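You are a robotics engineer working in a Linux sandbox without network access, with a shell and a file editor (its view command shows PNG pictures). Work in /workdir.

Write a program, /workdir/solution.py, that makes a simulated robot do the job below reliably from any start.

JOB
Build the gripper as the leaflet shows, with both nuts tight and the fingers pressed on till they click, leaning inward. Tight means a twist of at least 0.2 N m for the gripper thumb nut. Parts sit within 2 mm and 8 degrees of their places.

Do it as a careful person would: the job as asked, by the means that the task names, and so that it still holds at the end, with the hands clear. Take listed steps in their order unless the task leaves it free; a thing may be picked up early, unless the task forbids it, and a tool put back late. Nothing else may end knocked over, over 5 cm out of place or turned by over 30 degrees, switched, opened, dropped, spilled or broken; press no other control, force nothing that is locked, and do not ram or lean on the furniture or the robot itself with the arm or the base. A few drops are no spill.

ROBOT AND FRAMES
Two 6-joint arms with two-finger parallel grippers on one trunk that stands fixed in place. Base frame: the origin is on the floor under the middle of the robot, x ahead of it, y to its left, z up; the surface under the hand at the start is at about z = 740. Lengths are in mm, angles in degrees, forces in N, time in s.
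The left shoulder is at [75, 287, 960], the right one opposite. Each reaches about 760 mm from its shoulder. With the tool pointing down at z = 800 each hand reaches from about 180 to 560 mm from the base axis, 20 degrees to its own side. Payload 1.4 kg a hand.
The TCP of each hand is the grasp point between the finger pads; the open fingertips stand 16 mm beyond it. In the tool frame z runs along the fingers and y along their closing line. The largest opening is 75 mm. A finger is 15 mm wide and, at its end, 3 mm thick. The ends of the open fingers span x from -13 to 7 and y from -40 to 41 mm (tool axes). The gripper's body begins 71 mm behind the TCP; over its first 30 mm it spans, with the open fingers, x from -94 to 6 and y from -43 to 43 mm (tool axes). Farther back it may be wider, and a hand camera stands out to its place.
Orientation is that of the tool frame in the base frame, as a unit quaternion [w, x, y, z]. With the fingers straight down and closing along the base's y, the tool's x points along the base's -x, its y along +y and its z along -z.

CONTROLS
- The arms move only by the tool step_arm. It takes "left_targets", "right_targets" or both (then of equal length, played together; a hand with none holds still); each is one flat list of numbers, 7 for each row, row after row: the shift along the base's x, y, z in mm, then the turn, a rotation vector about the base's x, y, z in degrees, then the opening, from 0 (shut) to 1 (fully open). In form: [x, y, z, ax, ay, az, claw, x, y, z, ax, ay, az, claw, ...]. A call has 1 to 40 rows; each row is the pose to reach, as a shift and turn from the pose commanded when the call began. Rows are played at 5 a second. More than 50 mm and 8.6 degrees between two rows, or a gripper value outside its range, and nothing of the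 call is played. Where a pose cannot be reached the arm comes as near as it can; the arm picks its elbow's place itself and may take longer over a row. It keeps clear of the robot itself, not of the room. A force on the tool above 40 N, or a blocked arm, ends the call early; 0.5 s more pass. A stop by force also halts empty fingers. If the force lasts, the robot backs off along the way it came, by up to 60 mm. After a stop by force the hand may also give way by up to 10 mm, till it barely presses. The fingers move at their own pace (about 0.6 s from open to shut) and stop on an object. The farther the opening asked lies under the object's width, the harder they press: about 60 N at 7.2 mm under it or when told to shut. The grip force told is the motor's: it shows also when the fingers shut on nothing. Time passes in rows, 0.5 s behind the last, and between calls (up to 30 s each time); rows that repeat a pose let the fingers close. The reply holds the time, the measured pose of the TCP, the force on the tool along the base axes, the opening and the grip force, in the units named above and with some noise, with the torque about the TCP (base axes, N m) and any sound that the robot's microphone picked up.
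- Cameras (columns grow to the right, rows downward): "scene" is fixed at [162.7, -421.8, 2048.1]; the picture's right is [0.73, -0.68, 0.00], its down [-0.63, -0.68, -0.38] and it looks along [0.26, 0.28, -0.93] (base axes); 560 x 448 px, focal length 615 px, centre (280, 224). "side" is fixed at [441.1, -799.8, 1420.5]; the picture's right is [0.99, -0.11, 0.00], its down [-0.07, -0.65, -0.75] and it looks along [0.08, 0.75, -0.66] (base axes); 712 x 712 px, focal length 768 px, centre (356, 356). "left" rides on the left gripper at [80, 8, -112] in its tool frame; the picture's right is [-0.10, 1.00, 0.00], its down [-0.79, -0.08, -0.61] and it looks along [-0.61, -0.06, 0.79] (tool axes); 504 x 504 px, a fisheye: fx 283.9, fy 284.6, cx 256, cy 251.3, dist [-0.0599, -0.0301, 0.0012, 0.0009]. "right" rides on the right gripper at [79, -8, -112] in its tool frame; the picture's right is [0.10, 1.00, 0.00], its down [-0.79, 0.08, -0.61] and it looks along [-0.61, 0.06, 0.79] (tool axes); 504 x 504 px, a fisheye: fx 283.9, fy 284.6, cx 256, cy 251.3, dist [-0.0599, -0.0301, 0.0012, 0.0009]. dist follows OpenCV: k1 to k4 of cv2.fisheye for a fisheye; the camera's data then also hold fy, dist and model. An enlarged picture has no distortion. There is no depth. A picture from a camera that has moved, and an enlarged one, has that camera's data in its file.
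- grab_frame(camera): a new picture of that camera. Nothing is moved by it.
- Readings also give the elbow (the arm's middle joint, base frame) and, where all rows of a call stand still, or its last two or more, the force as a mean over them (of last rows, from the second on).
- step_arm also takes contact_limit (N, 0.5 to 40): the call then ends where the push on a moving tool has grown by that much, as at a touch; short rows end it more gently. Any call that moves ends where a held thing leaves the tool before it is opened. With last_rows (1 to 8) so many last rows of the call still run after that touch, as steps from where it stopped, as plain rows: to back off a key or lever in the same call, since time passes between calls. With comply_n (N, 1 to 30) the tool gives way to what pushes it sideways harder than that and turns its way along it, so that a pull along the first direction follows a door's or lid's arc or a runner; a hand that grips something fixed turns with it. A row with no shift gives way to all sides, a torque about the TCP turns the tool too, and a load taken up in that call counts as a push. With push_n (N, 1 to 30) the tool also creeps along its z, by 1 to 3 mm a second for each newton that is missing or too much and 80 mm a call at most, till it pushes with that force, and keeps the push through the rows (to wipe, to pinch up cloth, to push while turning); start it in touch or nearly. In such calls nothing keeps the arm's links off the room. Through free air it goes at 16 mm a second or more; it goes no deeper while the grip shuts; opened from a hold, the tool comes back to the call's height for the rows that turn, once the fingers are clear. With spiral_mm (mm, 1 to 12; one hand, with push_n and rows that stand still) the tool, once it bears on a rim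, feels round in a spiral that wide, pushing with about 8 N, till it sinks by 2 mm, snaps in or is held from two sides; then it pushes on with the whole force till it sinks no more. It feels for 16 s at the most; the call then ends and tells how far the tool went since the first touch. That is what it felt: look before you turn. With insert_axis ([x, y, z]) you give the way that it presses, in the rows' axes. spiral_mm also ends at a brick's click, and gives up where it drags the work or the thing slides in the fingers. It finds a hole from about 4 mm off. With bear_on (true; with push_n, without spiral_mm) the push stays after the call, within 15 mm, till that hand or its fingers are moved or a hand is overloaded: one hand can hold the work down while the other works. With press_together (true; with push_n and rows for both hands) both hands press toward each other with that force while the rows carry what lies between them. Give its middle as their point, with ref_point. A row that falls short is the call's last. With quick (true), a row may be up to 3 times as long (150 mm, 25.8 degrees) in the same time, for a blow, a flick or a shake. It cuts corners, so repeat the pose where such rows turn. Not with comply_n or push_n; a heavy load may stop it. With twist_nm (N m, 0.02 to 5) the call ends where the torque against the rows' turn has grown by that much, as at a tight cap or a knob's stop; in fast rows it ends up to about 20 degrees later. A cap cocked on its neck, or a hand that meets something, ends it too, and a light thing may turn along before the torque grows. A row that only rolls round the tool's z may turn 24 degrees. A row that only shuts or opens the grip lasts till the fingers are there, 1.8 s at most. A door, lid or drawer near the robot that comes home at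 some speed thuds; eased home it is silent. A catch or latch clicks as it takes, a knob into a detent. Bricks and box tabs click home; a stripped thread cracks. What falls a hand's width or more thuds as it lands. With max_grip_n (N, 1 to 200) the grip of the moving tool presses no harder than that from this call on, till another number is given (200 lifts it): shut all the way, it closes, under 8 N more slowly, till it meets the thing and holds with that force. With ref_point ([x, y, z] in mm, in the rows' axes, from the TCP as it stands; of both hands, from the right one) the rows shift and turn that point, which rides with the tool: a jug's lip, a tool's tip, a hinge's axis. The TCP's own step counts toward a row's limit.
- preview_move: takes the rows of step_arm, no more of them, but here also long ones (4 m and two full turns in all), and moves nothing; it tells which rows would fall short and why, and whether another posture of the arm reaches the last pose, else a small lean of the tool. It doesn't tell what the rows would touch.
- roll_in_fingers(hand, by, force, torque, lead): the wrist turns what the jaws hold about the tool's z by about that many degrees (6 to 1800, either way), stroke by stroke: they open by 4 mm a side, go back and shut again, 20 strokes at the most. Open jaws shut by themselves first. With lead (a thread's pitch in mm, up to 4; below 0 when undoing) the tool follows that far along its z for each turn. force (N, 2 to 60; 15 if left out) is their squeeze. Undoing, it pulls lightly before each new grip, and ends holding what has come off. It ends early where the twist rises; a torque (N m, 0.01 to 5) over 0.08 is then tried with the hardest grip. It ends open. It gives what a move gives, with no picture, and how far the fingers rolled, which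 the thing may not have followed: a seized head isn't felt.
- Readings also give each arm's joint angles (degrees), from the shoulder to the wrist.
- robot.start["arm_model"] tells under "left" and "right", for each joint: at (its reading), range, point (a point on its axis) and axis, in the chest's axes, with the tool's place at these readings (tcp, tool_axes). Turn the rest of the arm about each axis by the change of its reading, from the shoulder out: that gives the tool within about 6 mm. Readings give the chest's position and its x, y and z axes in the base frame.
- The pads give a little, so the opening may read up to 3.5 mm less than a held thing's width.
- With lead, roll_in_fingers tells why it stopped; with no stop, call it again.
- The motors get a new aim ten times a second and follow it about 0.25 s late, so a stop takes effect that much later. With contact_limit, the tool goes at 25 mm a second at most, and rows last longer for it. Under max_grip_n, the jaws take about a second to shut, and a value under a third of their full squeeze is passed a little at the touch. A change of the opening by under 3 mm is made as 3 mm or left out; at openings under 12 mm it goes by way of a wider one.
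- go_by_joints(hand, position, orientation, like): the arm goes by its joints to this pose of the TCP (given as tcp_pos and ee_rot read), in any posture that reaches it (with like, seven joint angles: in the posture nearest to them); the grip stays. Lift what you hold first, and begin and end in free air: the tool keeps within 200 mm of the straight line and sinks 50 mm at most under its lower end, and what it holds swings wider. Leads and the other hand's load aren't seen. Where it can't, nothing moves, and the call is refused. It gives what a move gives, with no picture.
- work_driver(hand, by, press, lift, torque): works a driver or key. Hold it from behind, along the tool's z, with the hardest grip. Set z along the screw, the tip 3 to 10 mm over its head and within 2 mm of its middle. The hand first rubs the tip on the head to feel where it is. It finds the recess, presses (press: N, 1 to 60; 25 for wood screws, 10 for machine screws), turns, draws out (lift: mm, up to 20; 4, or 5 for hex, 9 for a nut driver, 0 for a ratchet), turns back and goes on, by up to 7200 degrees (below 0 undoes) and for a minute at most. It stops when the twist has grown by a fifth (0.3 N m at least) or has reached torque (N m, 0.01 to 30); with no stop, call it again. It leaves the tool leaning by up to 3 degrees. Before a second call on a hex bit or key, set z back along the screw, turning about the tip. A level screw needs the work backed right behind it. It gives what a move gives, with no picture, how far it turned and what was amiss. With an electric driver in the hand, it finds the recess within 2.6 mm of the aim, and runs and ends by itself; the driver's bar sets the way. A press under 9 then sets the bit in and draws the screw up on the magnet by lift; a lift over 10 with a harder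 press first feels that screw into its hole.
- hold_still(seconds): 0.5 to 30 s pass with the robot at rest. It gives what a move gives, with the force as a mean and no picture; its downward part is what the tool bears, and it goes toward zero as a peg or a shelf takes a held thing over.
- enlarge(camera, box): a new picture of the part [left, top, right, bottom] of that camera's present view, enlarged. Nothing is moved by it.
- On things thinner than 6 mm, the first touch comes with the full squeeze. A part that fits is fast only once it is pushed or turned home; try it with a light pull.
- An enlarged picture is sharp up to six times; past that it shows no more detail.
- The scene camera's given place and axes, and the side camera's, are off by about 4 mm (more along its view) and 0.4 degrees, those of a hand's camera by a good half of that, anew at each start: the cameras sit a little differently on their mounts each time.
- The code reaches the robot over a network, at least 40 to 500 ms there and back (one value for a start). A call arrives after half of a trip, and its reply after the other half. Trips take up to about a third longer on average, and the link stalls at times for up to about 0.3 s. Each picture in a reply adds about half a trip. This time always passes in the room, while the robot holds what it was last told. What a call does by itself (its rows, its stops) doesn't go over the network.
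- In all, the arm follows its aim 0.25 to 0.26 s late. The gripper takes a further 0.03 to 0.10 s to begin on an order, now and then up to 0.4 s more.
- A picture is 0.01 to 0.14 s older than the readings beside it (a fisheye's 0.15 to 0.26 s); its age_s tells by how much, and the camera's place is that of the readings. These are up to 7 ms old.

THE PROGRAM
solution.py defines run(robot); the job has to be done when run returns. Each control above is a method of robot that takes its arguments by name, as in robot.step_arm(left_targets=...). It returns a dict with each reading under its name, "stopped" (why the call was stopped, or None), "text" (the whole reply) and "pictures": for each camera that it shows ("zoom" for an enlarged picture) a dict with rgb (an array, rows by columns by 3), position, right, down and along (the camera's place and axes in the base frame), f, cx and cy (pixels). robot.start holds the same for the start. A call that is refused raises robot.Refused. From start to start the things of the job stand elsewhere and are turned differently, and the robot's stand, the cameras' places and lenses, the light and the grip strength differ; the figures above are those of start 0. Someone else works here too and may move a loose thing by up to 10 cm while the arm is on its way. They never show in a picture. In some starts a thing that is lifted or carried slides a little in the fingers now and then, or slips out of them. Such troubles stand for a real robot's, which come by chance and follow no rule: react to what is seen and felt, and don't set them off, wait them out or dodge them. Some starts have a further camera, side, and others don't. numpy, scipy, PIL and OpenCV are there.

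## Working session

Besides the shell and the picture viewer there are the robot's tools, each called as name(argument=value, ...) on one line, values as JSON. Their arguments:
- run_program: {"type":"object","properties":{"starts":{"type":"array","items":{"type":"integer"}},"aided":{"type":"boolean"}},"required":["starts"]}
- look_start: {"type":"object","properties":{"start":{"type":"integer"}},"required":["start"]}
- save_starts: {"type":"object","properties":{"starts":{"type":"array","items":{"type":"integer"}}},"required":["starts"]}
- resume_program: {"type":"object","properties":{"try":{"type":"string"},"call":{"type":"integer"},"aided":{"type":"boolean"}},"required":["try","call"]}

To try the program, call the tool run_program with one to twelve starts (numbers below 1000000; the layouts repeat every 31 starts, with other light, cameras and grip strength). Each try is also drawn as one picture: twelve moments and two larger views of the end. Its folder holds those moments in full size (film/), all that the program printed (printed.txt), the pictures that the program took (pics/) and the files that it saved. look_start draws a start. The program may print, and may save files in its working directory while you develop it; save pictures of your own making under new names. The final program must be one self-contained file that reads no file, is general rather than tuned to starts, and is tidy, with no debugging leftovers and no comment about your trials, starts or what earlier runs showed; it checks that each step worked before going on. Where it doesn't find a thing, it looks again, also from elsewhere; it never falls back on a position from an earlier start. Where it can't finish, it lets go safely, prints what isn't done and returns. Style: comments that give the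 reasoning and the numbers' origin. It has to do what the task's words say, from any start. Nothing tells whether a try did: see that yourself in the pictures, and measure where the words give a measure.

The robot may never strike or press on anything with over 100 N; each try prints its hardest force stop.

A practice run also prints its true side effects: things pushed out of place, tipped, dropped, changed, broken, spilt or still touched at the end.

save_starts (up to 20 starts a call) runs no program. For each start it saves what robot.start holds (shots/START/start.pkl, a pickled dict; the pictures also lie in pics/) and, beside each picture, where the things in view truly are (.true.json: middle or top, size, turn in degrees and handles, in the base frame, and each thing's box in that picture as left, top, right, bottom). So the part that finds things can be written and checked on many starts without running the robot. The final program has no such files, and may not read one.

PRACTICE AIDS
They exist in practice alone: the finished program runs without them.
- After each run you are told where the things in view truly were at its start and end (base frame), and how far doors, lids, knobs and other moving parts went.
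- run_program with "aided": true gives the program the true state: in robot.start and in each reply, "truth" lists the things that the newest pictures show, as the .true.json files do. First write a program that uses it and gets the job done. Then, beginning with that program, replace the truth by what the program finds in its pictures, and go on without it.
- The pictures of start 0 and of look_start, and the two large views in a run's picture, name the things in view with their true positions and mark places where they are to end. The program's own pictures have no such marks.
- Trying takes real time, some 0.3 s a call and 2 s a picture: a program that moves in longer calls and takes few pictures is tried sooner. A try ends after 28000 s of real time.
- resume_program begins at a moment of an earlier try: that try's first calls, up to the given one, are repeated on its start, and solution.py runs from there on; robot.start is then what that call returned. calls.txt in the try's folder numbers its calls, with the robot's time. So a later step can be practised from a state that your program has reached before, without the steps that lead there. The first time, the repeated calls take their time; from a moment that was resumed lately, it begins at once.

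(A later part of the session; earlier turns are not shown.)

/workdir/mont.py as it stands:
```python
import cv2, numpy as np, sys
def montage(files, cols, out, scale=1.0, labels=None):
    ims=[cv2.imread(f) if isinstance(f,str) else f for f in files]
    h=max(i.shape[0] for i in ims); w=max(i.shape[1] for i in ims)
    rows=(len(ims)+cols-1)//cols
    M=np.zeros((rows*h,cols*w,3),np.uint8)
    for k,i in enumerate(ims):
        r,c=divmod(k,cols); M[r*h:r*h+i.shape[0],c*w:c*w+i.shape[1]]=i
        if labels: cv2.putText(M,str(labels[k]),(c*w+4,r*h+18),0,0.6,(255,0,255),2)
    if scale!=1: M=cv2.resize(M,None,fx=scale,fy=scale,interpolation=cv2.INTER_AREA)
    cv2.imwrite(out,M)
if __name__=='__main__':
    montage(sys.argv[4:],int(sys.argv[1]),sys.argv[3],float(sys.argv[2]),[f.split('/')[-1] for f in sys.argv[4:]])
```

View /workdir/pics/m.png

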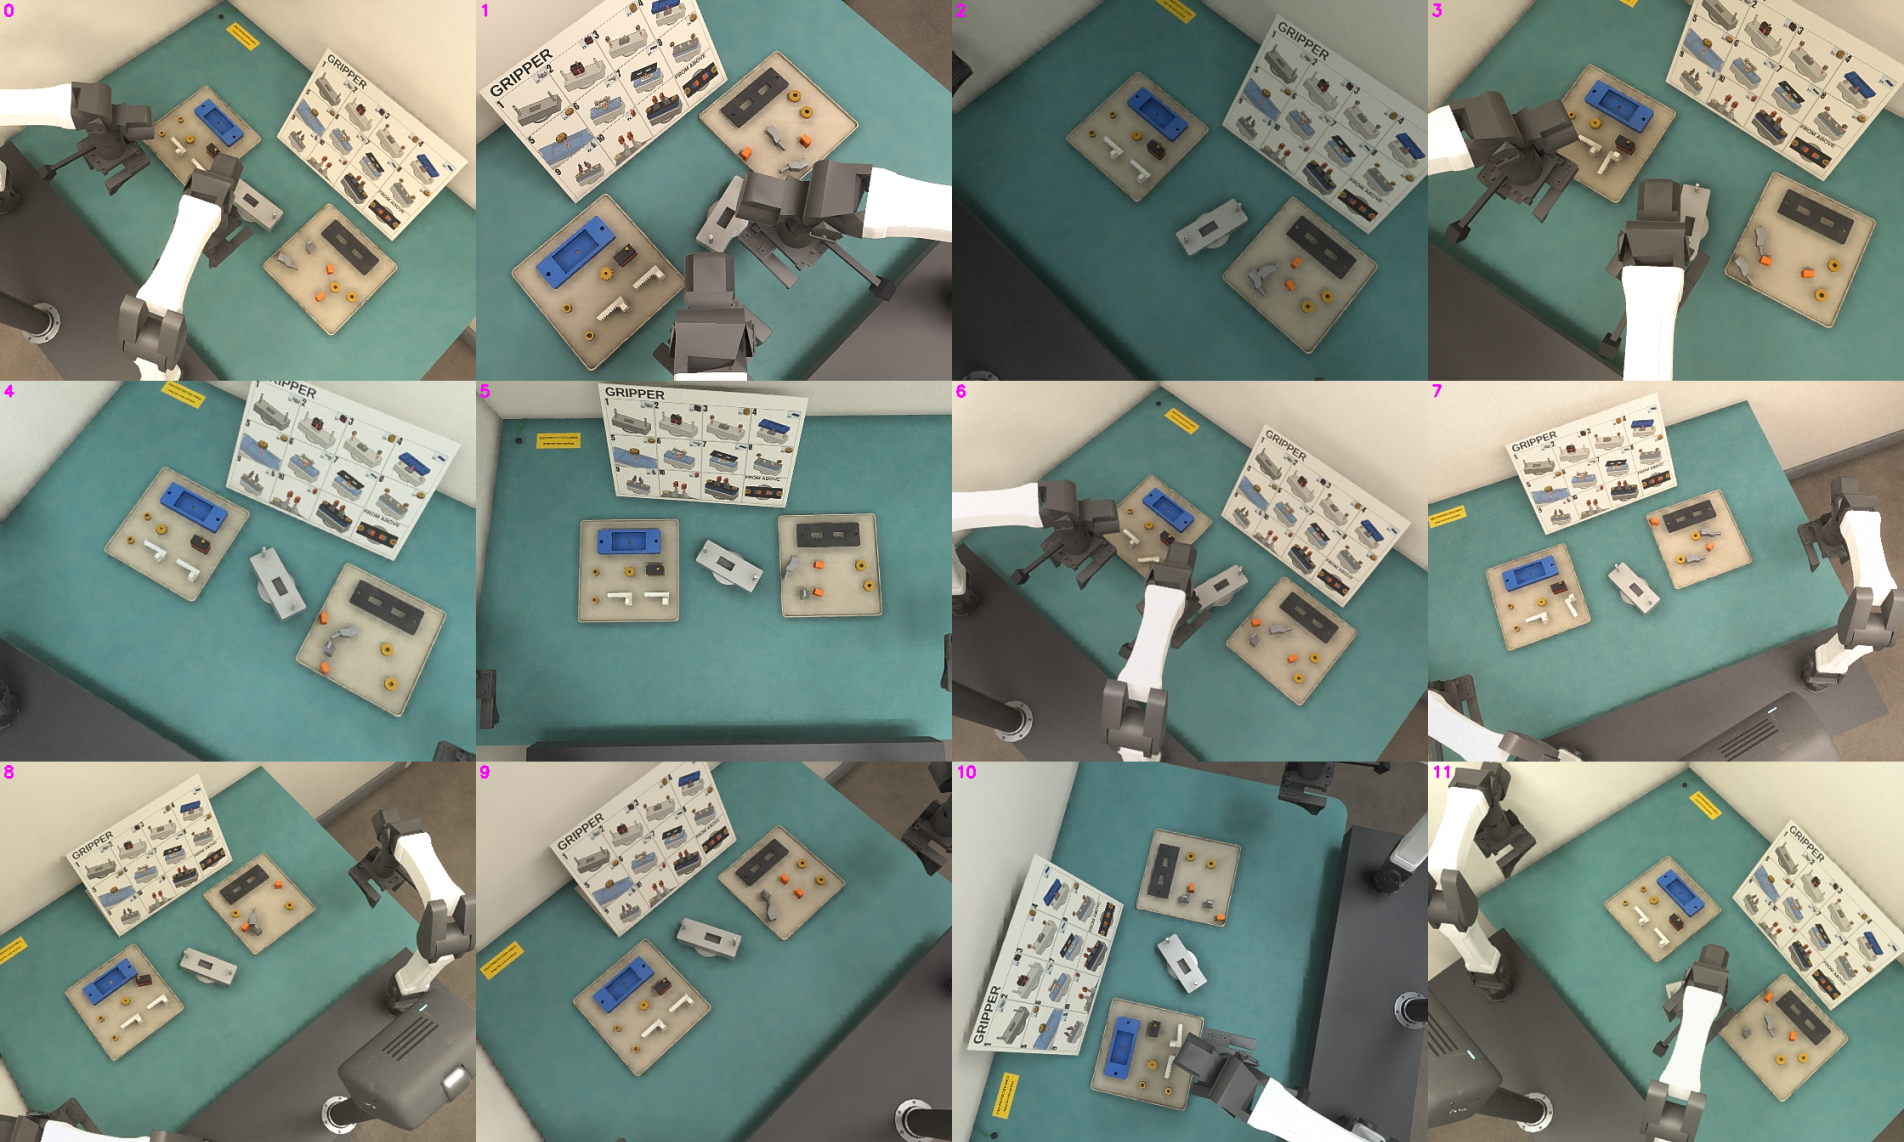

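```bash
cd /workdir; python3 -c "
import pickle, json, glob, collections
T=collections.defaultdict(list)
for s in range(12):
    seen={}
    for f in glob.glob('shots/%d/pics/*.true.json'%s):
        for t in json.load(open(f))['things']:
            seen[(t['name'],tuple(t['centre']))]=t
    for k,t in sorted(seen.items()):
        T[k[0]].append((s,t['centre'],t['yaw'],t['tilt'],t['foot_top_z'], [k for k in t if k not in ('name','centre','size','yaw','tilt','foot_top_z','box')]))
for n in T:
    print(n)
    for r in T[n]: print('  ',*r)
"
```

```text
brass pinion
   0 [530.0, 170.0, 749.0] 75.0 0 [744.0, 754.0] []
   1 [546.0, 130.0, 749.0] -90.0 0 [744.0, 754.0] []
   2 [545.0, 193.0, 749.0] -90.0 0 [744.0, 754.0] []
   3 [563.0, 178.0, 749.0] -2.0 0 [744.0, 754.0] []
   4 [540.0, 276.0, 749.0] 36.0 0 [744.0, 754.0] []
   5 [545.0, 243.0, 749.0] -90.0 0 [744.0, 754.0] []
   6 [547.0, 154.0, 749.0] 77.0 0 [744.0, 754.0] []
   7 [526.0, 289.0, 749.0] 172.0 0 [744.0, 754.0] []
   8 [545.0, 243.0, 749.0] -90.0 0 [744.0, 754.0] []
   9 [545.0, 243.0, 749.0] -90.0 0 [744.0, 754.0] []
   10 [532.0, 271.0, 749.0] 134.0 0 [744.0, 754.0] []
   11 [545.0, 278.0, 749.0] 6.0 0 [744.0, 754.0] []
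brass spacer
   0 [483.0, 236.0, 750.0] -91.0 0 [744.0, 756.0] []
   0 [551.0, 234.0, 750.0] -91.0 0 [744.0, 756.0] []
   1 [477.0, 225.0, 750.0] -90.0 0 [744.0, 756.0] []
   1 [545.0, 225.0, 750.0] -90.0 0 [744.0, 756.0] []
   2 [477.0, 275.0, 750.0] -90.0 0 [744.0, 756.0] []
   2 [545.0, 275.0, 750.0] -90.0 0 [744.0, 756.0] []
   3 [483.0, 233.0, 750.0] -89.0 0 [744.0, 756.0] []
   3 [551.0, 234.0, 750.0] -89.0 0 [744.0, 756.0] []
   4 [483.0, 322.0, 750.0] -91.0 0 [744.0, 756.0] []
   4 [551.0, 321.0, 750.0] -91.0 0 [744.0, 756.0] []
   5 [477.0, 325.0, 750.0] -90.0 0 [744.0, 756.0] []
   5 [545.0, 325.0, 750.0] -90.0 0 [744.0, 756.0] []
   6 [477.0, 225.0, 750.0] -90.0 0 [744.0, 756.0] []
   6 [545.0, 225.0, 750.0] -90.0 0 [744.0, 756.0] []
   7 [477.0, 375.0, 750.0] -90.0 0 [744.0, 756.0] []
   7 [545.0, 375.0, 750.0] -90.0 0 [744.0, 756.0] []
   8 [477.0, 325.0, 750.0] -90.0 0 [744.0, 756.0] []
   8 [545.0, 325.0, 750.0] -90.0 0 [744.0, 756.0] []
   9 [477.0, 325.0, 750.0] -90.0 0 [744.0, 756.0] []
   9 [545.0, 325.0, 750.0] -90.0 0 [744.0, 756.0] []
   10 [477.0, 325.0, 750.0] -90.0 0 [744.0, 756.0] []
   10 [545.0, 325.0, 750.0] -90.0 0 [744.0, 756.0] []
   11 [477.0, 325.0, 750.0] -90.0 0 [744.0, 756.0] []
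   11 [545.0, 325.0, 750.0] -90.0 0 [744.0, 756.0] []
gripper body
   0 [520.0, -96.0, 784.0] -83.0 0 [740.0, 828.0] []
   1 [468.0, -120.0, 784.0] -74.0 0 [740.0, 828.0] []
   2 [491.0, -91.0, 784.0] -16.0 0 [740.0, 828.0] []
   3 [478.0, -120.0, 784.0] 19.0 0 [740.0, 828.0] []
   4 [548.0, -17.0, 784.0] 56.0 0 [740.0, 828.0] []
   5 [552.0, 4.0, 784.0] -121.0 0 [740.0, 828.0] []
   6 [524.0, -119.0, 784.0] 163.0 0 [740.0, 828.0] []
   7 [466.0, 34.0, 784.0] 23.0 0 [740.0, 828.0] []
   8 [474.0, 3.0, 784.0] -150.0 0 [740.0, 828.0] []
   9 [557.0, 13.0, 784.0] 27.0 0 [740.0, 828.0] []
   10 [514.0, 0.0, 784.0] -44.0 0 [740.0, 828.0] []
   11 [453.0, -5.0, 784.0] -26.0 0 [740.0, 828.0] []
gripper drive tray
   0 [555.0, 154.0, 746.0] -91.0 0 [740.0, 752.0] []
   1 [550.0, 145.0, 746.0] -90.0 0 [740.0, 752.0] []
   3 [557.0, 154.0, 746.0] -89.0 0 [740.0, 752.0] []
   10 [550.0, 245.0, 746.0] -90.0 0 [740.0, 752.0] []
gripper finger
   0 [480.0, -266.0, 754.0] 22.0 90 [744.0, 764.0] []
   0 [545.0, -277.0, 772.0] -90.0 0 [744.0, 801.0] []
   1 [453.0, -290.0, 754.0] 167.0 90 [744.0, 764.0] []
   1 [521.0, -312.0, 754.0] -90.0 90 [744.0, 764.0] []
   2 [468.0, -244.0, 754.0] -11.0 90 [744.0, 764.0] []
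   2 [510.0, -242.0, 754.0] 84.0 90 [744.0, 764.0] []
   3 [456.0, -269.0, 754.0] -19.0 90 [744.0, 764.0] []
   3 [525.0, -268.0, 754.0] -46.0 90 [744.0, 764.0] []
   4 [477.0, -177.0, 772.0] -90.0 0 [744.0, 801.0] []
   4 [524.0, -192.0, 754.0] -123.0 90 [744.0, 764.0] []
   5 [483.0, -172.0, 772.0] -89.0 0 [744.0, 801.0] []
   5 [548.0, -145.0, 754.0] -110.0 90 [744.0, 764.0] []
   6 [477.0, -277.0, 772.0] -90.0 0 [744.0, 801.0] []
   6 [549.0, -310.0, 754.0] 56.0 90 [744.0, 764.0] []
   7 [492.0, -164.0, 754.0] -2.0 90 [744.0, 764.0] []
   7 [551.0, -235.0, 754.0] -16.0 90 [744.0, 764.0] []
   8 [477.0, -177.0, 772.0] -90.0 0 [744.0, 801.0] []
   8 [522.0, -199.0, 754.0] 52.0 90 [744.0, 764.0] []
   9 [509.0, -159.0, 754.0] 66.0 90 [744.0, 764.0] []
   9 [545.0, -177.0, 772.0] -90.0 0 [744.0, 801.0] []
   10 [477.0, -177.0, 772.0] -90.0 0 [744.0, 801.0] []
   10 [545.0, -177.0, 772.0] -90.0 0 [744.0, 801.0] []
   11 [477.0, -177.0, 772.0] -90.0 0 [744.0, 801.0] []
   11 [540.0, -207.0, 754.0] -21.0 90 [744.0, 764.0] []
gripper thumb nut
   0 [519.0, -390.0, 751.0] 5.0 0 [744.0, 758.0] []
   0 [531.0, -434.0, 751.0] 12.0 0 [744.0, 758.0] []
   1 [522.0, -401.0, 751.0] 162.0 0 [744.0, 758.0] []
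   1 [566.0, -410.0, 751.0] -100.0 0 [744.0, 758.0] []
   2 [500.0, -352.0, 751.0] -178.0 0 [744.0, 758.0] []
   2 [545.0, -370.0, 751.0] -90.0 0 [744.0, 758.0] []
   3 [494.0, -424.0, 751.0] -86.0 0 [744.0, 758.0] []
   3 [562.0, -419.0, 751.0] -86.0 0 [744.0, 758.0] []
   4 [477.0, -320.0, 751.0] -90.0 0 [744.0, 758.0] []
   4 [538.0, -284.0, 751.0] 84.0 0 [744.0, 758.0] []
   5 [504.0, -331.0, 751.0] -127.0 0 [744.0, 758.0] []
   5 [553.0, -314.0, 751.0] -89.0 0 [744.0, 758.0] []
   6 [477.0, -420.0, 751.0] -90.0 0 [744.0, 758.0] []
   6 [545.0, -420.0, 751.0] -90.0 0 [744.0, 758.0] []
   7 [504.0, -121.0, 751.0] -149.0 0 [744.0, 758.0] []
   7 [557.0, -188.0, 751.0] 102.0 0 [744.0, 758.0] []
   8 [483.0, -306.0, 751.0] 46.0 0 [744.0, 758.0] []
   8 [563.0, -164.0, 751.0] 94.0 0 [744.0, 758.0] []
   9 [477.0, -320.0, 751.0] -90.0 0 [744.0, 758.0] []
   9 [545.0, -320.0, 751.0] -90.0 0 [744.0, 758.0] []
   10 [498.0, -293.0, 751.0] 166.0 0 [744.0, 758.0] []
   10 [558.0, -302.0, 751.0] -133.0 0 [744.0, 758.0] []
   11 [498.0, -286.0, 751.0] -65.0 0 [744.0, 758.0] []
   11 [545.0, -320.0, 751.0] -90.0 0 [744.0, 758.0] []
guide frame
   0 [622.0, 153.0, 752.0] -91.0 0 [744.0, 761.0] []
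   1 [618.0, 145.0, 752.0] -90.0 0 [744.0, 761.0] []
   2 [618.0, 195.0, 752.0] -90.0 0 [744.0, 761.0] []
   3 [625.0, 155.0, 752.0] -89.0 0 [744.0, 761.0] []
   4 [622.0, 239.0, 752.0] -91.0 0 [744.0, 761.0] []
   5 [618.0, 245.0, 752.0] -90.0 0 [744.0, 761.0] []
   6 [618.0, 145.0, 752.0] -90.0 0 [744.0, 761.0] []
   7 [618.0, 295.0, 752.0] -90.0 0 [744.0, 761.0] []
   8 [618.0, 245.0, 752.0] -90.0 0 [744.0, 761.0] []
   9 [618.0, 245.0, 752.0] -90.0 0 [744.0, 761.0] []
   10 [618.0, 245.0, 752.0] -90.0 0 [744.0, 761.0] []
   11 [618.0, 245.0, 752.0] -90.0 0 [744.0, 761.0] []
rubber fingertip
   0 [474.0, -381.0, 757.0] -96.0 0 [744.0, 770.0] []
   0 [542.0, -350.0, 757.0] 145.0 0 [744.0, 770.0] []
   1 [477.0, -350.0, 757.0] -90.0 0 [744.0, 770.0] []
   1 [540.0, -240.0, 757.0] -174.0 0 [744.0, 770.0] []
   2 [510.0, -297.0, 757.0] 167.0 0 [744.0, 770.0] []
   2 [557.0, -276.0, 757.0] 93.0 0 [744.0, 770.0] []
   3 [494.0, -295.0, 757.0] -172.0 0 [744.0, 770.0] []
   3 [517.0, -380.0, 757.0] -151.0 0 [744.0, 770.0] []
   4 [440.0, -187.0, 757.0] 145.0 0 [744.0, 770.0] []
   4 [533.0, -139.0, 757.0] 116.0 0 [744.0, 770.0] []
   5 [489.0, -208.0, 757.0] 160.0 0 [744.0, 770.0] []
   5 [555.0, -212.0, 757.0] 167.0 0 [744.0, 770.0] []
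   6 [506.0, -379.0, 757.0] -112.0 0 [744.0, 770.0] []
   6 [519.0, -252.0, 757.0] -130.0 0 [744.0, 770.0] []
   7 [510.0, -215.0, 757.0] -145.0 0 [744.0, 770.0] []
   7 [640.0, -93.0, 757.0] -25.0 0 [744.0, 770.0] []
   8 [509.0, -157.0, 757.0] 16.0 0 [744.0, 770.0] []
   8 [555.0, -324.0, 757.0] -35.0 0 [744.0, 770.0] []
   9 [490.0, -248.0, 757.0] 83.0 0 [744.0, 770.0] []
   9 [545.0, -250.0, 757.0] -90.0 0 [744.0, 770.0] []
   10 [441.0, -147.0, 757.0] -75.0 0 [744.0, 770.0] []
   10 [535.0, -213.0, 757.0] 10.0 0 [744.0, 770.0] []
   11 [564.0, -263.0, 757.0] -51.0 0 [744.0, 770.0] []
   11 [590.0, -147.0, 757.0] 99.0 0 [744.0, 770.0] []
servo motor
   0 [548.0, 89.0, 770.0] -91.0 0 [744.0, 796.0] []
   1 [545.0, 80.0, 770.0] -90.0 0 [744.0, 796.0] []
   2 [545.0, 130.0, 770.0] -90.0 0 [744.0, 796.0] []
   3 [552.0, 89.0, 770.0] -89.0 0 [744.0, 796.0] []
   4 [548.0, 176.0, 770.0] -91.0 0 [744.0, 796.0] []
   5 [545.0, 180.0, 770.0] -90.0 0 [744.0, 796.0] []
   6 [545.0, 80.0, 770.0] -90.0 0 [744.0, 796.0] []
   7 [545.0, 230.0, 770.0] -90.0 0 [744.0, 796.0] []
   8 [558.0, 169.0, 770.0] 63.0 0 [744.0, 796.0] []
   9 [545.0, 180.0, 770.0] -90.0 0 [744.0, 796.0] []
   10 [545.0, 180.0, 770.0] -90.0 0 [744.0, 796.0] []
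   11 [545.0, 180.0, 770.0] -90.0 0 [744.0, 796.0] []
slotted cover
   0 [622.0, -345.0, 755.0] -90.0 0 [752.0, 758.0] []
   1 [622.0, -345.0, 755.0] -90.0 0 [752.0, 758.0] []
   2 [622.0, -295.0, 755.0] -90.0 0 [752.0, 758.0] []
   3 [633.0, -338.0, 755.0] -86.0 0 [752.0, 758.0] []
   4 [622.0, -245.0, 755.0] -90.0 0 [752.0, 758.0] []
   5 [629.0, -239.0, 755.0] -89.0 0 [752.0, 758.0] []
   6 [622.0, -345.0, 755.0] -90.0 0 [752.0, 758.0] []
   7 [622.0, -195.0, 755.0] -90.0 0 [752.0, 758.0] []
   8 [622.0, -245.0, 755.0] -90.0 0 [752.0, 758.0] []
   9 [622.0, -245.0, 755.0] -90.0 0 [752.0, 758.0] []
   10 [622.0, -245.0, 755.0] -90.0 0 [752.0, 758.0] []
   11 [622.0, -245.0, 755.0] -90.0 0 [752.0, 758.0] []
toothed slider
   0 [482.0, 89.0, 759.0] -91.0 0 [744.0, 775.0] []
   0 [484.0, 177.0, 759.0] -91.0 0 [744.0, 775.0] []
   1 [479.0, 78.0, 759.0] -90.0 0 [744.0, 775.0] []
   1 [479.0, 166.0, 759.0] -90.0 0 [744.0, 775.0] []
   2 [479.0, 128.0, 759.0] -90.0 0 [744.0, 775.0] []
   2 [479.0, 216.0, 759.0] -90.0 0 [744.0, 775.0] []
   3 [499.0, 95.0, 759.0] 4.0 0 [744.0, 775.0] []
   3 [509.0, 162.0, 759.0] -87.0 0 [744.0, 775.0] []
   4 [482.0, 175.0, 759.0] -91.0 0 [744.0, 775.0] []
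   4 [484.0, 263.0, 759.0] -91.0 0 [744.0, 775.0] []
   5 [479.0, 178.0, 759.0] -90.0 0 [744.0, 775.0] []
   5 [479.0, 266.0, 759.0] -90.0 0 [744.0, 775.0] []
   6 [462.0, 75.0, 759.0] -43.0 0 [744.0, 775.0] []
   6 [479.0, 166.0, 759.0] -90.0 0 [744.0, 775.0] []
   7 [479.0, 316.0, 759.0] -90.0 0 [744.0, 775.0] []
   7 [482.0, 207.0, 759.0] 12.0 0 [744.0, 775.0] []
   8 [479.0, 178.0, 759.0] -90.0 0 [744.0, 775.0] []
   8 [479.0, 266.0, 759.0] -90.0 0 [744.0, 775.0] []
   9 [479.0, 178.0, 759.0] -90.0 0 [744.0, 775.0] []
   9 [479.0, 266.0, 759.0] -90.0 0 [744.0, 775.0] []
   10 [479.0, 266.0, 759.0] -90.0 0 [744.0, 775.0] []
   10 [489.0, 185.0, 759.0] 99.0 0 [744.0, 775.0] []
   11 [479.0, 178.0, 759.0] -90.0 0 [744.0, 775.0] []
   11 [479.0, 266.0, 759.0] -90.0 0 [744.0, 775.0] []
gripper finger tray
   2 [550.0, -295.0, 746.0] -90.0 0 [740.0, 752.0] []
   4 [550.0, -245.0, 746.0] -90.0 0 [740.0, 752.0] []
   5 [557.0, -239.0, 746.0] -89.0 0 [740.0, 752.0] []
   6 [550.0, -345.0, 746.0] -90.0 0 [740.0, 752.0] []
   7 [550.0, -195.0, 746.0] -90.0 0 [740.0, 752.0] []
   8 [550.0, -245.0, 746.0] -90.0 0 [740.0, 752.0] []
   9 [550.0, -245.0, 746.0] -90.0 0 [740.0, 752.0] []
   11 [550.0, -245.0, 746.0] -90.0 0 [740.0, 752.0] []
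```

View /workdir/runs/001_start0/film.png

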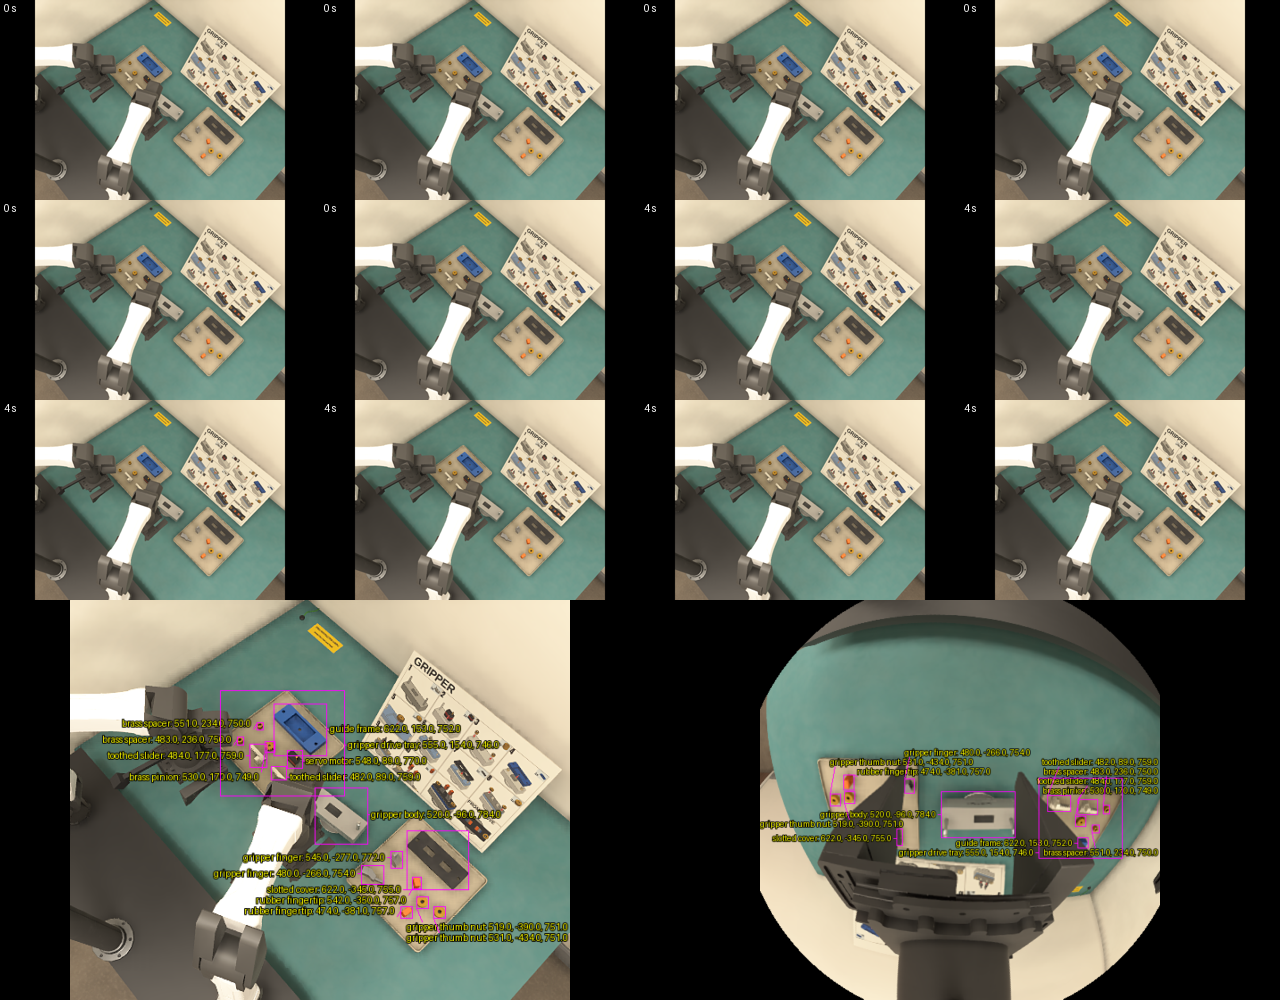

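save_starts(starts=[12,13,14,15,16,17,18,19,20,21,22,23,24,25,26,27,28,29,30])

```text
shots/12: start.pkl, pics/000_scene.true.json, pics/000_right.true.json, pics/000_left.true.json, pics/000_side.true.json
shots/13: start.pkl, pics/000_scene.true.json, pics/000_right.true.json, pics/000_left.true.json, pics/000_side.true.json
shots/14: start.pkl, pics/000_scene.true.json, pics/000_right.true.json, pics/000_left.true.json, pics/000_side.true.json
shots/15: start.pkl, pics/000_scene.true.json, pics/000_right.true.json, pics/000_left.true.json, pics/000_side.true.json
shots/16: start.pkl, pics/000_scene.true.json, pics/000_right.true.json, pics/000_left.true.json, pics/000_side.true.json
shots/17: start.pkl, pics/000_scene.true.json, pics/000_right.true.json, pics/000_left.true.json, pics/000_side.true.json
shots/18: start.pkl, pics/000_scene.true.json, pics/000_right.true.json, pics/000_left.true.json, pics/000_side.true.json
shots/19: start.pkl, pics/000_scene.true.json, pics/000_right.true.json, pics/000_left.true.json, pics/000_side.true.json
shots/20: start.pkl, pics/000_scene.true.json, pics/000_right.true.json, pics/000_left.true.json, pics/000_side.true.json
shots/21: start.pkl, pics/000_scene.true.json, pics/000_right.true.json, pics/000_left.true.json, pics/000_side.true.json
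shots/22: start.pkl, pics/000_scene.true.json, pics/000_right.true.json, pics/000_left.true.json, pics/000_side.true.json
shots/23: start.pkl, pics/000_scene.true.json, pics/000_right.true.json, pics/000_left.true.json, pics/000_side.true.json
shots/24: start.pkl, pics/000_scene.true.json, pics/000_right.true.json, pics/000_left.true.json, pics/000_side.true.json
shots/25: start.pkl, pics/000_scene.true.json, pics/000_right.true.json, pics/000_left.true.json, pics/000_side.true.json
shots/26: start.pkl, pics/000_scene.true.json, pics/000_right.true.json, pics/000_left.true.json, pics/000_side.true.json
shots/27: start.pkl, pics/000_scene.true.json, pics/000_right.true.json, pics/000_left.true.json, pics/000_side.true.json
shots/28: start.pkl, pics/000_scene.true.json, pics/000_right.true.json, pics/000_left.true.json, pics/000_side.true.json
shots/29: start.pkl, pics/000_scene.true.json, pics/000_right.true.json, pics/000_left.true.json, pics/000_side.true.json
shots/30: start.pkl, pics/000_scene.true.json, pics/000_right.true.json, pics/000_left.true.json, pics/000_side.true.json
```

```bash
cd /workdir; python3 -c "
from mont import *
montage(['shots/%d/pics/000_scene.png'%i for i in range(12,31)],5,'pics/m.png',0.72,list(range(12,31)))
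import pickle, json, glob
short={'gripper body':'B','servo motor':'Sv','brass pinion':'P','toothed slider':'Sl','gripper finger':'F','rubber fingertip':'T','gripper thumb nut':'N','brass spacer':'Sp','guide frame':'G','slotted cover':'C'}
for s in range(12,31):
    d=pickle.load(open('shots/%d/start.pkl'%s,'rb'))
    seen={}
    for f in glob.glob('shots/%d/pics/*.true.json'%s):
        for t in json.load(open(f))['things']:
            if t['name'] in short: seen[(short[t['name']],tuple(t['centre']))]=t
    print(s,'side' in d['pictures'],' '.join('%s(%d,%d,%d%s)'%(k[0],t['centre'][0],t['centre'][1],t['yaw'],'' if t['tilt']==0 else ' T%d'%t['tilt']) for k,t in sorted(seen.items())))
"; which gcc g++ cc clang; python3 -c "import torch" ; python3 -c "import numba"; python3 -c "import mujoco"; pip list 2>/dev/null
```

```text
12 True B(488,-59,23) C(629,-297,-89) F(453,-222,-14 T90) F(510,-236,111 T90) G(618,195,-90) N(486,-375,-89) N(527,-353,-69) P(545,193,-90) Sl(479,128,-90) Sl(479,216,-90) Sp(477,275,-90) Sp(545,275,-90) Sv(549,102,60) T(513,-280,74) T(565,-300,-14)
13 True B(528,-53,-111) C(622,-295,-90) F(477,-227,-90) F(560,-258,4 T90) G(618,195,-90) N(477,-370,-90) N(562,-390,15) P(545,193,-90) Sl(479,128,-90) Sl(479,216,-90) Sp(477,275,-90) Sp(545,275,-90) Sv(545,130,-90) T(519,-227,172) T(563,-311,-161)
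14 True B(549,-28,173) C(622,-245,-90) F(463,-152,83 T90) F(557,-214,80 T90) G(618,245,-90) N(477,-320,-90) N(545,-320,-90) P(545,243,-90) Sl(479,178,-90) Sl(479,266,-90) Sp(477,325,-90) Sp(545,325,-90) Sv(545,180,-90) T(442,-193,-74) T(541,-284,116)
15 True B(542,-7,161) C(622,-245,-90) F(455,-155,53 T90) F(492,-266,-151 T90) G(618,245,-90) N(494,-225,-79) N(533,-320,-148) P(545,243,-90) Sl(479,178,-90) Sl(479,266,-90) Sp(477,325,-90) Sp(545,325,-90) Sv(545,180,-90) T(495,-142,-60) T(647,-140,-130)
16 True B(515,-39,59) C(622,-295,-90) F(508,-216,13 T90) F(545,-227,-90) G(618,195,-90) N(499,-392,-19) N(545,-370,-90) P(546,226,-121) Sl(459,113,5) Sl(479,216,-90) Sp(477,275,-90) Sp(545,275,-90) Sv(545,130,-90) T(528,-276,42) T(547,-320,-89)
17 True B(460,-10,132) C(622,-245,-90) F(526,-210,68 T90) F(568,-178,-40 T90) G(618,245,-90) N(543,-338,-123) N(564,-269,91) P(541,255,-99) Sl(454,165,-35) Sl(479,266,-90) Sp(477,325,-90) Sp(545,325,-90) Sv(545,180,-90) T(489,-142,-64) T(510,-285,81)
18 True B(510,47,-169) C(622,-245,-90) F(462,-153,-48 T90) F(556,-167,110 T90) G(618,245,-90) N(477,-320,-90) N(545,-320,-90) P(545,243,-90) Sl(479,178,-90) Sl(479,266,-90) Sp(477,325,-90) Sp(545,325,-90) Sv(545,180,-90) T(488,-226,67) T(520,-271,-87)
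19 True B(533,90,123) C(622,-145,-90) F(487,-119,-115 T90) F(545,-77,-90) G(618,345,-90) N(560,-236,144) N(583,-41,77) P(559,343,165) Sl(479,278,-90) Sl(479,366,-90) Sp(477,425,-90) Sp(545,425,-90) Sv(545,280,-90) T(509,-71,-164) T(549,-117,72)
20 True B(543,16,-52) C(622,-245,-90) F(467,-153,-129 T90) F(549,-286,-122 T90) G(618,245,-90) N(487,-278,-14) N(562,-344,-164) P(545,243,-90) Sl(459,188,9) Sl(479,266,-90) Sp(477,325,-90) Sp(545,325,-90) Sv(532,158,16) T(519,-215,165) T(521,-331,-73)
21 True B(542,-22,-5) C(622,-245,-90) F(506,-151,89 T90) F(545,-177,-90) G(618,245,-90) N(455,-192,-152) N(489,-341,-17) P(545,243,-90) Sl(479,178,-90) Sl(479,266,-90) Sp(477,325,-90) Sp(545,325,-90) Sv(528,154,-110) T(495,-195,-162) T(552,-299,126)
22 True B(539,-47,51) C(622,-295,-90) F(490,-253,-2 T90) F(542,-239,-131 T90) G(618,195,-90) N(441,-241,10) N(486,-390,23) P(535,234,-88) Sl(479,128,-90) Sl(479,216,-90) Sp(477,275,-90) Sp(545,275,-90) Sv(552,104,-134) T(440,-196,-147) T(488,-202,133)
23 True B(540,18,-79) C(626,-247,-91) F(504,-180,158 T90) F(571,-162,65 T90) G(618,245,-90) N(501,-289,109) N(549,-321,-91) P(540,263,-92) Sl(479,178,-90) Sl(479,266,-90) Sp(477,325,-90) Sp(545,325,-90) Sv(539,168,163) T(478,-230,11) T(481,-340,54)
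24 True B(529,-22,-153) C(622,-245,-90) F(477,-177,-90) F(516,-188,141 T90) G(618,245,-90) N(545,-320,-90) N(563,-240,86) P(545,243,-90) Sl(479,178,-90) Sl(479,266,-90) Sp(477,325,-90) Sp(545,325,-90) Sv(545,180,-90) T(531,-153,96) T(547,-279,-145)
25 True B(460,-116,69) C(622,-345,-90) F(477,-277,-90) F(548,-260,-38 T90) G(618,145,-90) N(492,-443,0) N(537,-407,179) P(553,164,-180) Sl(479,78,-90) Sl(479,166,-90) Sp(477,225,-90) Sp(545,225,-90) Sv(545,80,-90) T(441,-298,153) T(530,-331,-65)
26 True B(544,-105,-162) C(622,-345,-90) F(454,-267,177 T90) F(531,-303,-81 T90) G(618,145,-90) N(536,-249,-83) N(553,-404,-102) P(529,167,39) Sl(479,78,-90) Sl(479,166,-90) Sp(477,225,-90) Sp(545,225,-90) Sv(531,97,-104) T(495,-284,131) T(529,-355,94)
27 True B(562,6,68) C(622,-245,-90) F(454,-190,-117 T90) F(545,-177,-90) G(618,245,-90) N(483,-291,-14) N(505,-151,101) P(545,243,-90) Sl(450,167,-44) Sl(479,266,-90) Sp(477,325,-90) Sp(545,325,-90) Sv(533,167,-103) T(557,-140,179) T(571,-297,176)
28 True B(535,-45,-176) C(622,-295,-90) F(477,-227,-90) F(519,-254,-40 T90) G(618,195,-90) N(477,-370,-90) N(527,-373,-168) P(553,191,-96) Sl(479,128,-90) Sl(479,216,-90) Sp(477,275,-90) Sp(545,275,-90) Sv(545,130,-90) T(477,-300,-90) T(597,-189,174)
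29 True B(525,-102,-26) C(622,-345,-90) F(536,-362,143 T90) F(543,-263,-145 T90) G(618,145,-90) N(477,-420,-90) N(545,-420,-90) P(546,172,139) Sl(479,78,-90) Sl(479,166,-90) Sp(477,225,-90) Sp(545,225,-90) Sv(536,117,72) T(436,-282,-180) T(538,-321,-177)
30 True B(541,49,-9) C(634,-200,-93) F(491,-152,-27 T90) F(543,-103,144 T90) G(618,295,-90) N(485,-267,-93) N(561,-292,-126) P(544,326,82) Sl(478,200,-10) Sl(479,316,-90) Sp(477,375,-90) Sp(545,375,-90) Sv(545,230,-90) T(570,-209,-1) T(587,-96,54)which: no gcc in (/usr/local/sbin:/usr/local/bin:/usr/sbin:/usr/bin:/sbin:/bin)
which: no g++ in (/usr/local/sbin:/usr/local/bin:/usr/sbin:/usr/bin:/sbin:/bin)
which: no cc in (/usr/local/sbin:/usr/local/bin:/usr/sbin:/usr/bin:/sbin:/bin)
which: no clang in (/usr/local/sbin:/usr/local/bin:/usr/sbin:/usr/bin:/sbin:/bin)
Traceback (most recent call last):
  File "<string>", line 1, in <module>
    import torch
ModuleNotFoundError: No module named 'torch'
Traceback (most recent call last):
  File "<string>", line 1, in <module>
    import numba
ModuleNotFoundError: No module named 'numba'
```

View /workdir/pics/m.png

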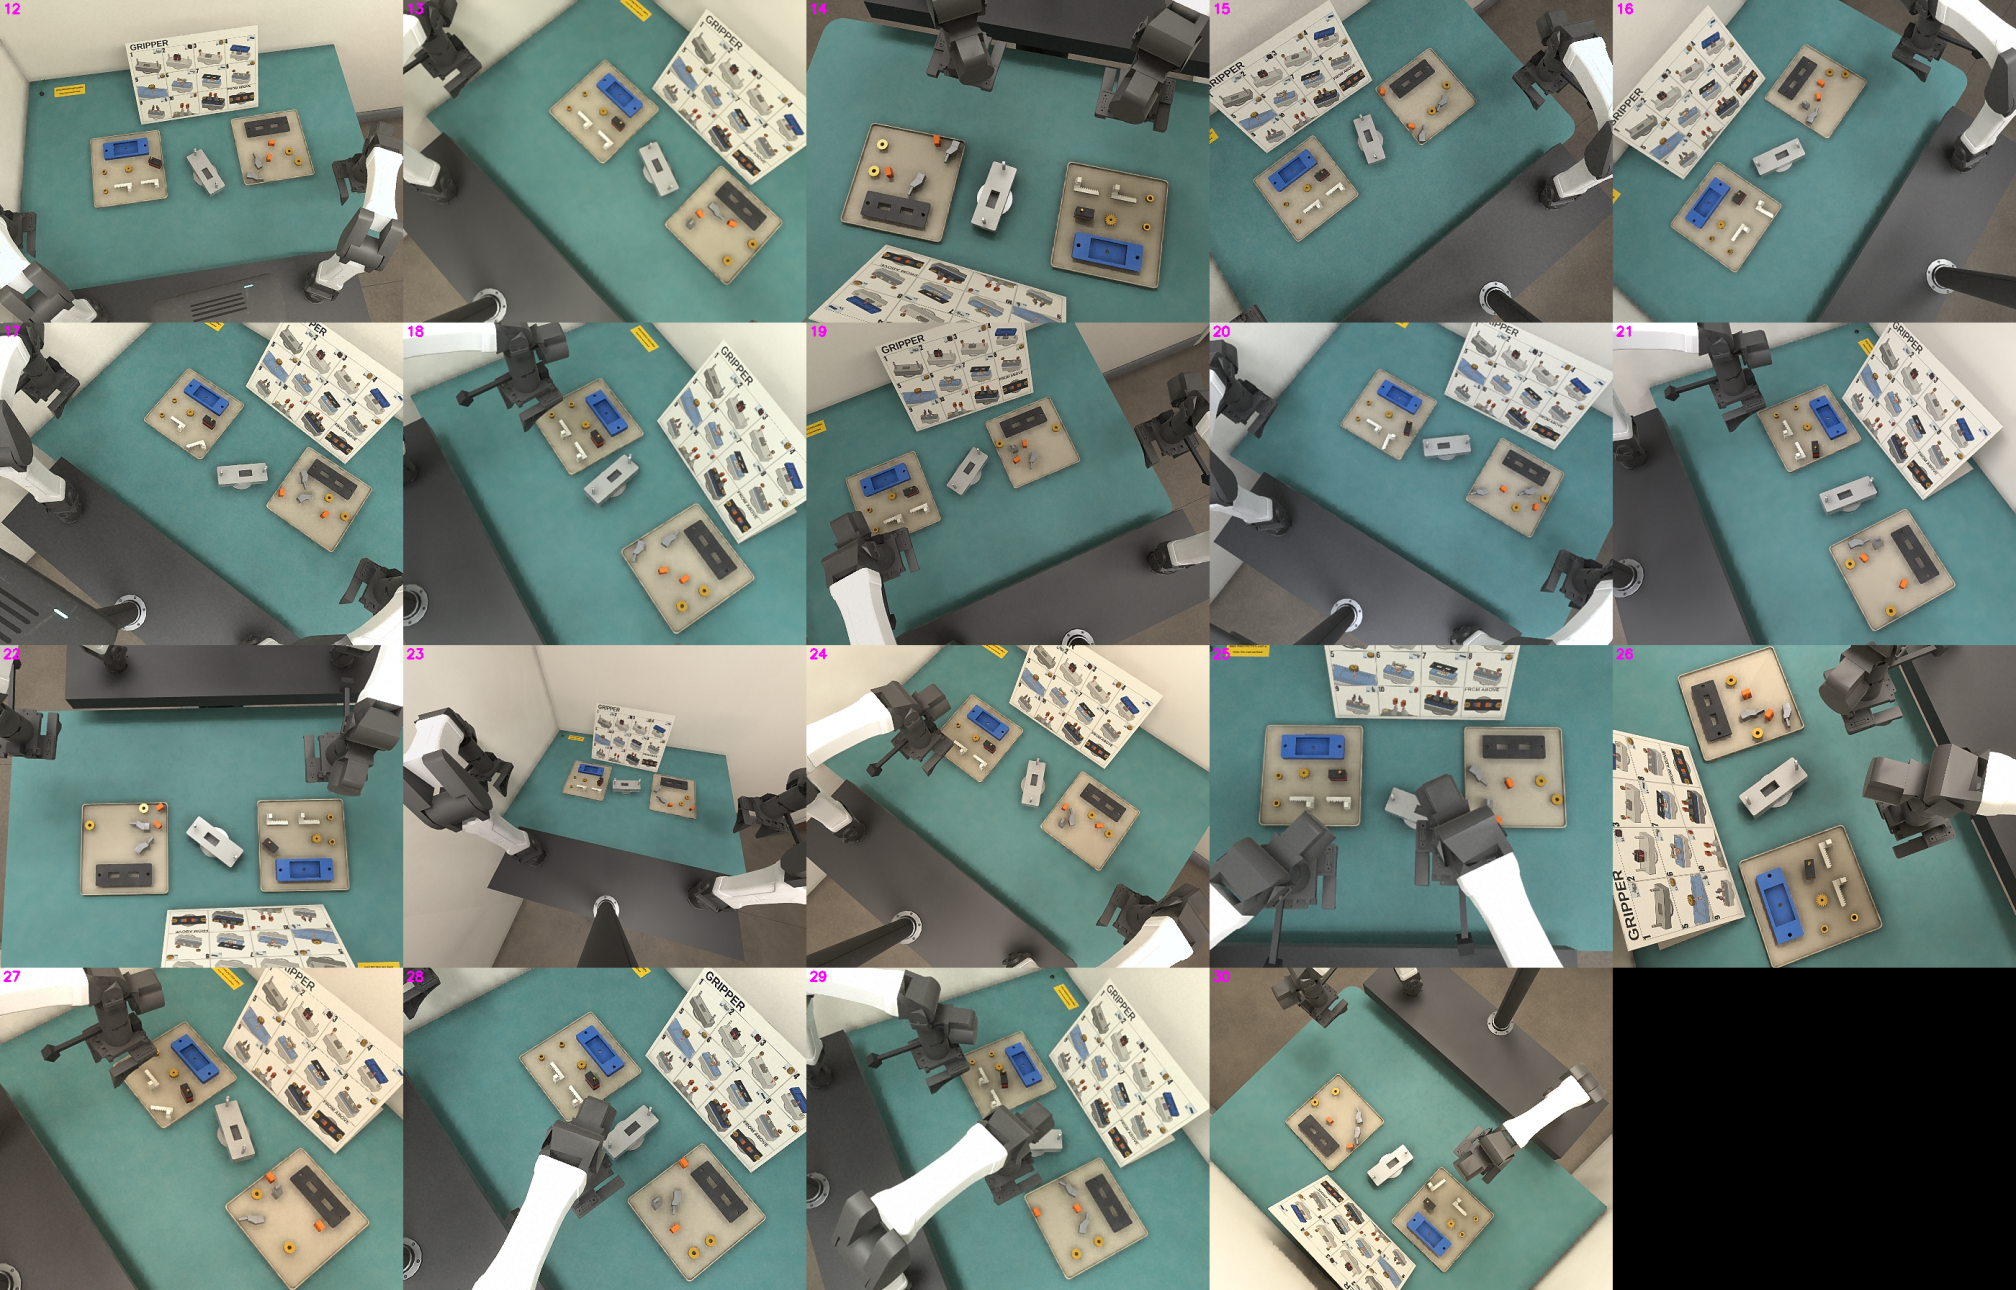

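```bash
cd /workdir; cat > kin0.py <<'EOF'
import pickle, numpy as np
from scipy.spatial.transform import Rotation as Rot
np.set_printoptions(precision=3,suppress=True,linewidth=150)
for s in [0,2,5,10]:
  d=pickle.load(open('shots/%d/start.pkl'%s,'rb'))
  for h in ['left','right']:
    m=d['arm_model'][h]
    # bring to zero configuration
    P=[np.array(p,float) for p in m['point']]; A=[np.array(a,float) for a in m['axis']]; t=np.array(m['tcp']); R=np.array(m['tool_axes']).T
    q0=[0,0,0,90,0,90,0]
    for j in range(7):
        if j==2: continue
        r=Rot.from_rotvec(A[j]/np.linalg.norm(A[j])*np.radians(q0[j]-m['at'][j])).as_matrix()
        for k in range(j+1,7):
            P[k]=P[j]+r@(P[k]-P[j]); A[k]=r@A[k]
        t=P[j]+r@(t-P[j]); R=r@R
    print(s,h,[list(np.round(p,1)) for p in np.array(P)[[0,1,3,4,5,6]].tolist()].__repr__().replace('np.float64',''),t); 
    if s==0: print(np.array(A)); print(R)
EOF
python3 kin0.py
```

```text
0 left [[(60.0), (300.0), (-40.9)], [(80.0), (299.9), (0.0)], [(80.0), (300.0), (264.0)], [(324.9), (300.0), (324.0)], [(399.0), (300.0), (363.5)], [(434.3), (300.0), (324.1)]] [565.254 299.974 280.047]
[[ 0.  0. -1.]
 [-0.  1.  0.]
 [ 0.  0.  0.]
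 [-0.  1.  0.]
 [-0.  1.  0.]
 [ 0. -0.  1.]
 [-1.  0.  0.]]
[[ 0.  0.  1.]
 [-0.  1. -0.]
 [-1. -0. -0.]]
0 right [[(60.0), (-300.0), (-40.9)], [(80.0), (-300.0), (0.0)], [(80.0), (-300.0), (264.0)], [(325.1), (-300.0), (324.0)], [(399.0), (-299.9), (363.4)], [(434.4), (-300.0), (323.9)]] [ 565.363 -299.958  279.909]
[[ 0.  0.  1.]
 [-0.  1.  0.]
 [ 0.  0.  0.]
 [-0.  1. -0.]
 [-0.  1. -0.]
 [ 0.  0. -1.]
 [ 1.  0.  0.]]
[[ 0. -0.  1.]
 [ 0.  1.  0.]
 [-1.  0.  0.]]
2 left [[(60.0), (300.0), (-40.9)], [(80.0), (300.0), (-0.0)], [(80.0), (299.9), (264.0)], [(325.0), (300.0), (324.0)], [(399.0), (300.0), (363.5)], [(434.3), (300.0), (324.0)]] [565.37  299.924 279.954]
2 right [[(60.0), (-300.0), (-40.9)], [(80.0), (-299.9), (-0.0)], [(80.0), (-300.0), (264.0)], [(325.0), (-299.9), (324.0)], [(399.0), (-300.0), (363.5)], [(434.3), (-300.0), (324.0)]] [ 565.236 -300.009  280.124]
5 left [[(60.0), (300.0), (-40.9)], [(80.0), (300.0), (-0.0)], [(80.0), (300.0), (264.0)], [(325.0), (299.9), (324.1)], [(399.1), (299.9), (363.5)], [(434.3), (300.0), (324.1)]] [565.339 299.952 280.114]
5 right [[(60.0), (-300.0), (-40.9)], [(80.0), (-300.0), (0.0)], [(80.0), (-300.0), (264.0)], [(325.0), (-300.0), (323.9)], [(399.0), (-300.0), (363.4)], [(434.3), (-299.9), (323.9)]] [ 565.257 -300.031  279.899]
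10 left [[(60.0), (300.0), (-40.9)], [(80.0), (299.9), (-0.0)], [(80.0), (299.9), (264.0)], [(325.0), (300.0), (324.0)], [(399.0), (300.0), (363.6)], [(434.3), (300.0), (324.0)]] [565.312 300.071 280.132]
10 right [[(60.0), (-300.0), (-40.9)], [(80.0), (-300.0), (0.0)], [(80.0), (-300.0), (264.0)], [(324.9), (-300.0), (324.1)], [(398.9), (-300.0), (363.6)], [(434.2), (-300.0), (324.1)]] [ 565.23  -300.027  280.067]
```

```bash
cd /workdir; cat > solution.py <<'EOF'
import numpy as np, time, pickle, os
def run(robot):
    print(os.getcwd(), dir(robot))
    def st(**k):
        t=time.time()
        r=robot.step_arm(**k)
        print(round(time.time()-t,2), list(r['pictures']), r['time_s'], r['right_tcp_pos'], r['right_ee_rot'], r['right_joint angles'], r['right_wrist_force'], r['right_width'])
        return r
    r=st(right_targets=[10,0,-20,0,0,0,1, 20,0,-40,0,0,0,1,30,0,-60,0,0,0,1,40,0,-80,0,0,0,1])
    print(r['text']); print([k for k in r])
    for i in range(8): st(right_targets=[1,0,0,0,0,0,1])
    for i in range(10): st(right_targets=[-1,0,0,0,0,0,1])
    for i in range(8): st(right_targets=[0,1,0,0,0,0,1])
    for i in range(10): st(right_targets=[0,-1,0,0,0,0,1])
    for i in range(8): st(right_targets=[0,0,1,0,0,0,1])
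    for i in range(10): st(right_targets=[0,0,-1,0,0,0,1])
    r=robot.hold_still(seconds=2); print(r['text'])
    r=robot.preview_move(right_targets=[300,0,-150,0,0,0,1]); print(r['text'], list(r))
    t=time.time(); r=robot.grab_frame(camera='right'); print(time.time()-t, r['text'], list(r))
    t=time.time(); r=robot.enlarge(camera='right',box=[170,170,340,340]); print(time.time()-t, r['text'], list(r), {k:v for k,v in r['pictures']['zoom'].items() if k!='rgb'})
    t=time.time(); r=robot.enlarge(camera='right',box=[20,170,120,270]); print(time.time()-t, r['text'], list(r), {k:v for k,v in r['pictures']['zoom'].items() if k!='rgb'})
EOF
```

```text
(no output)
```

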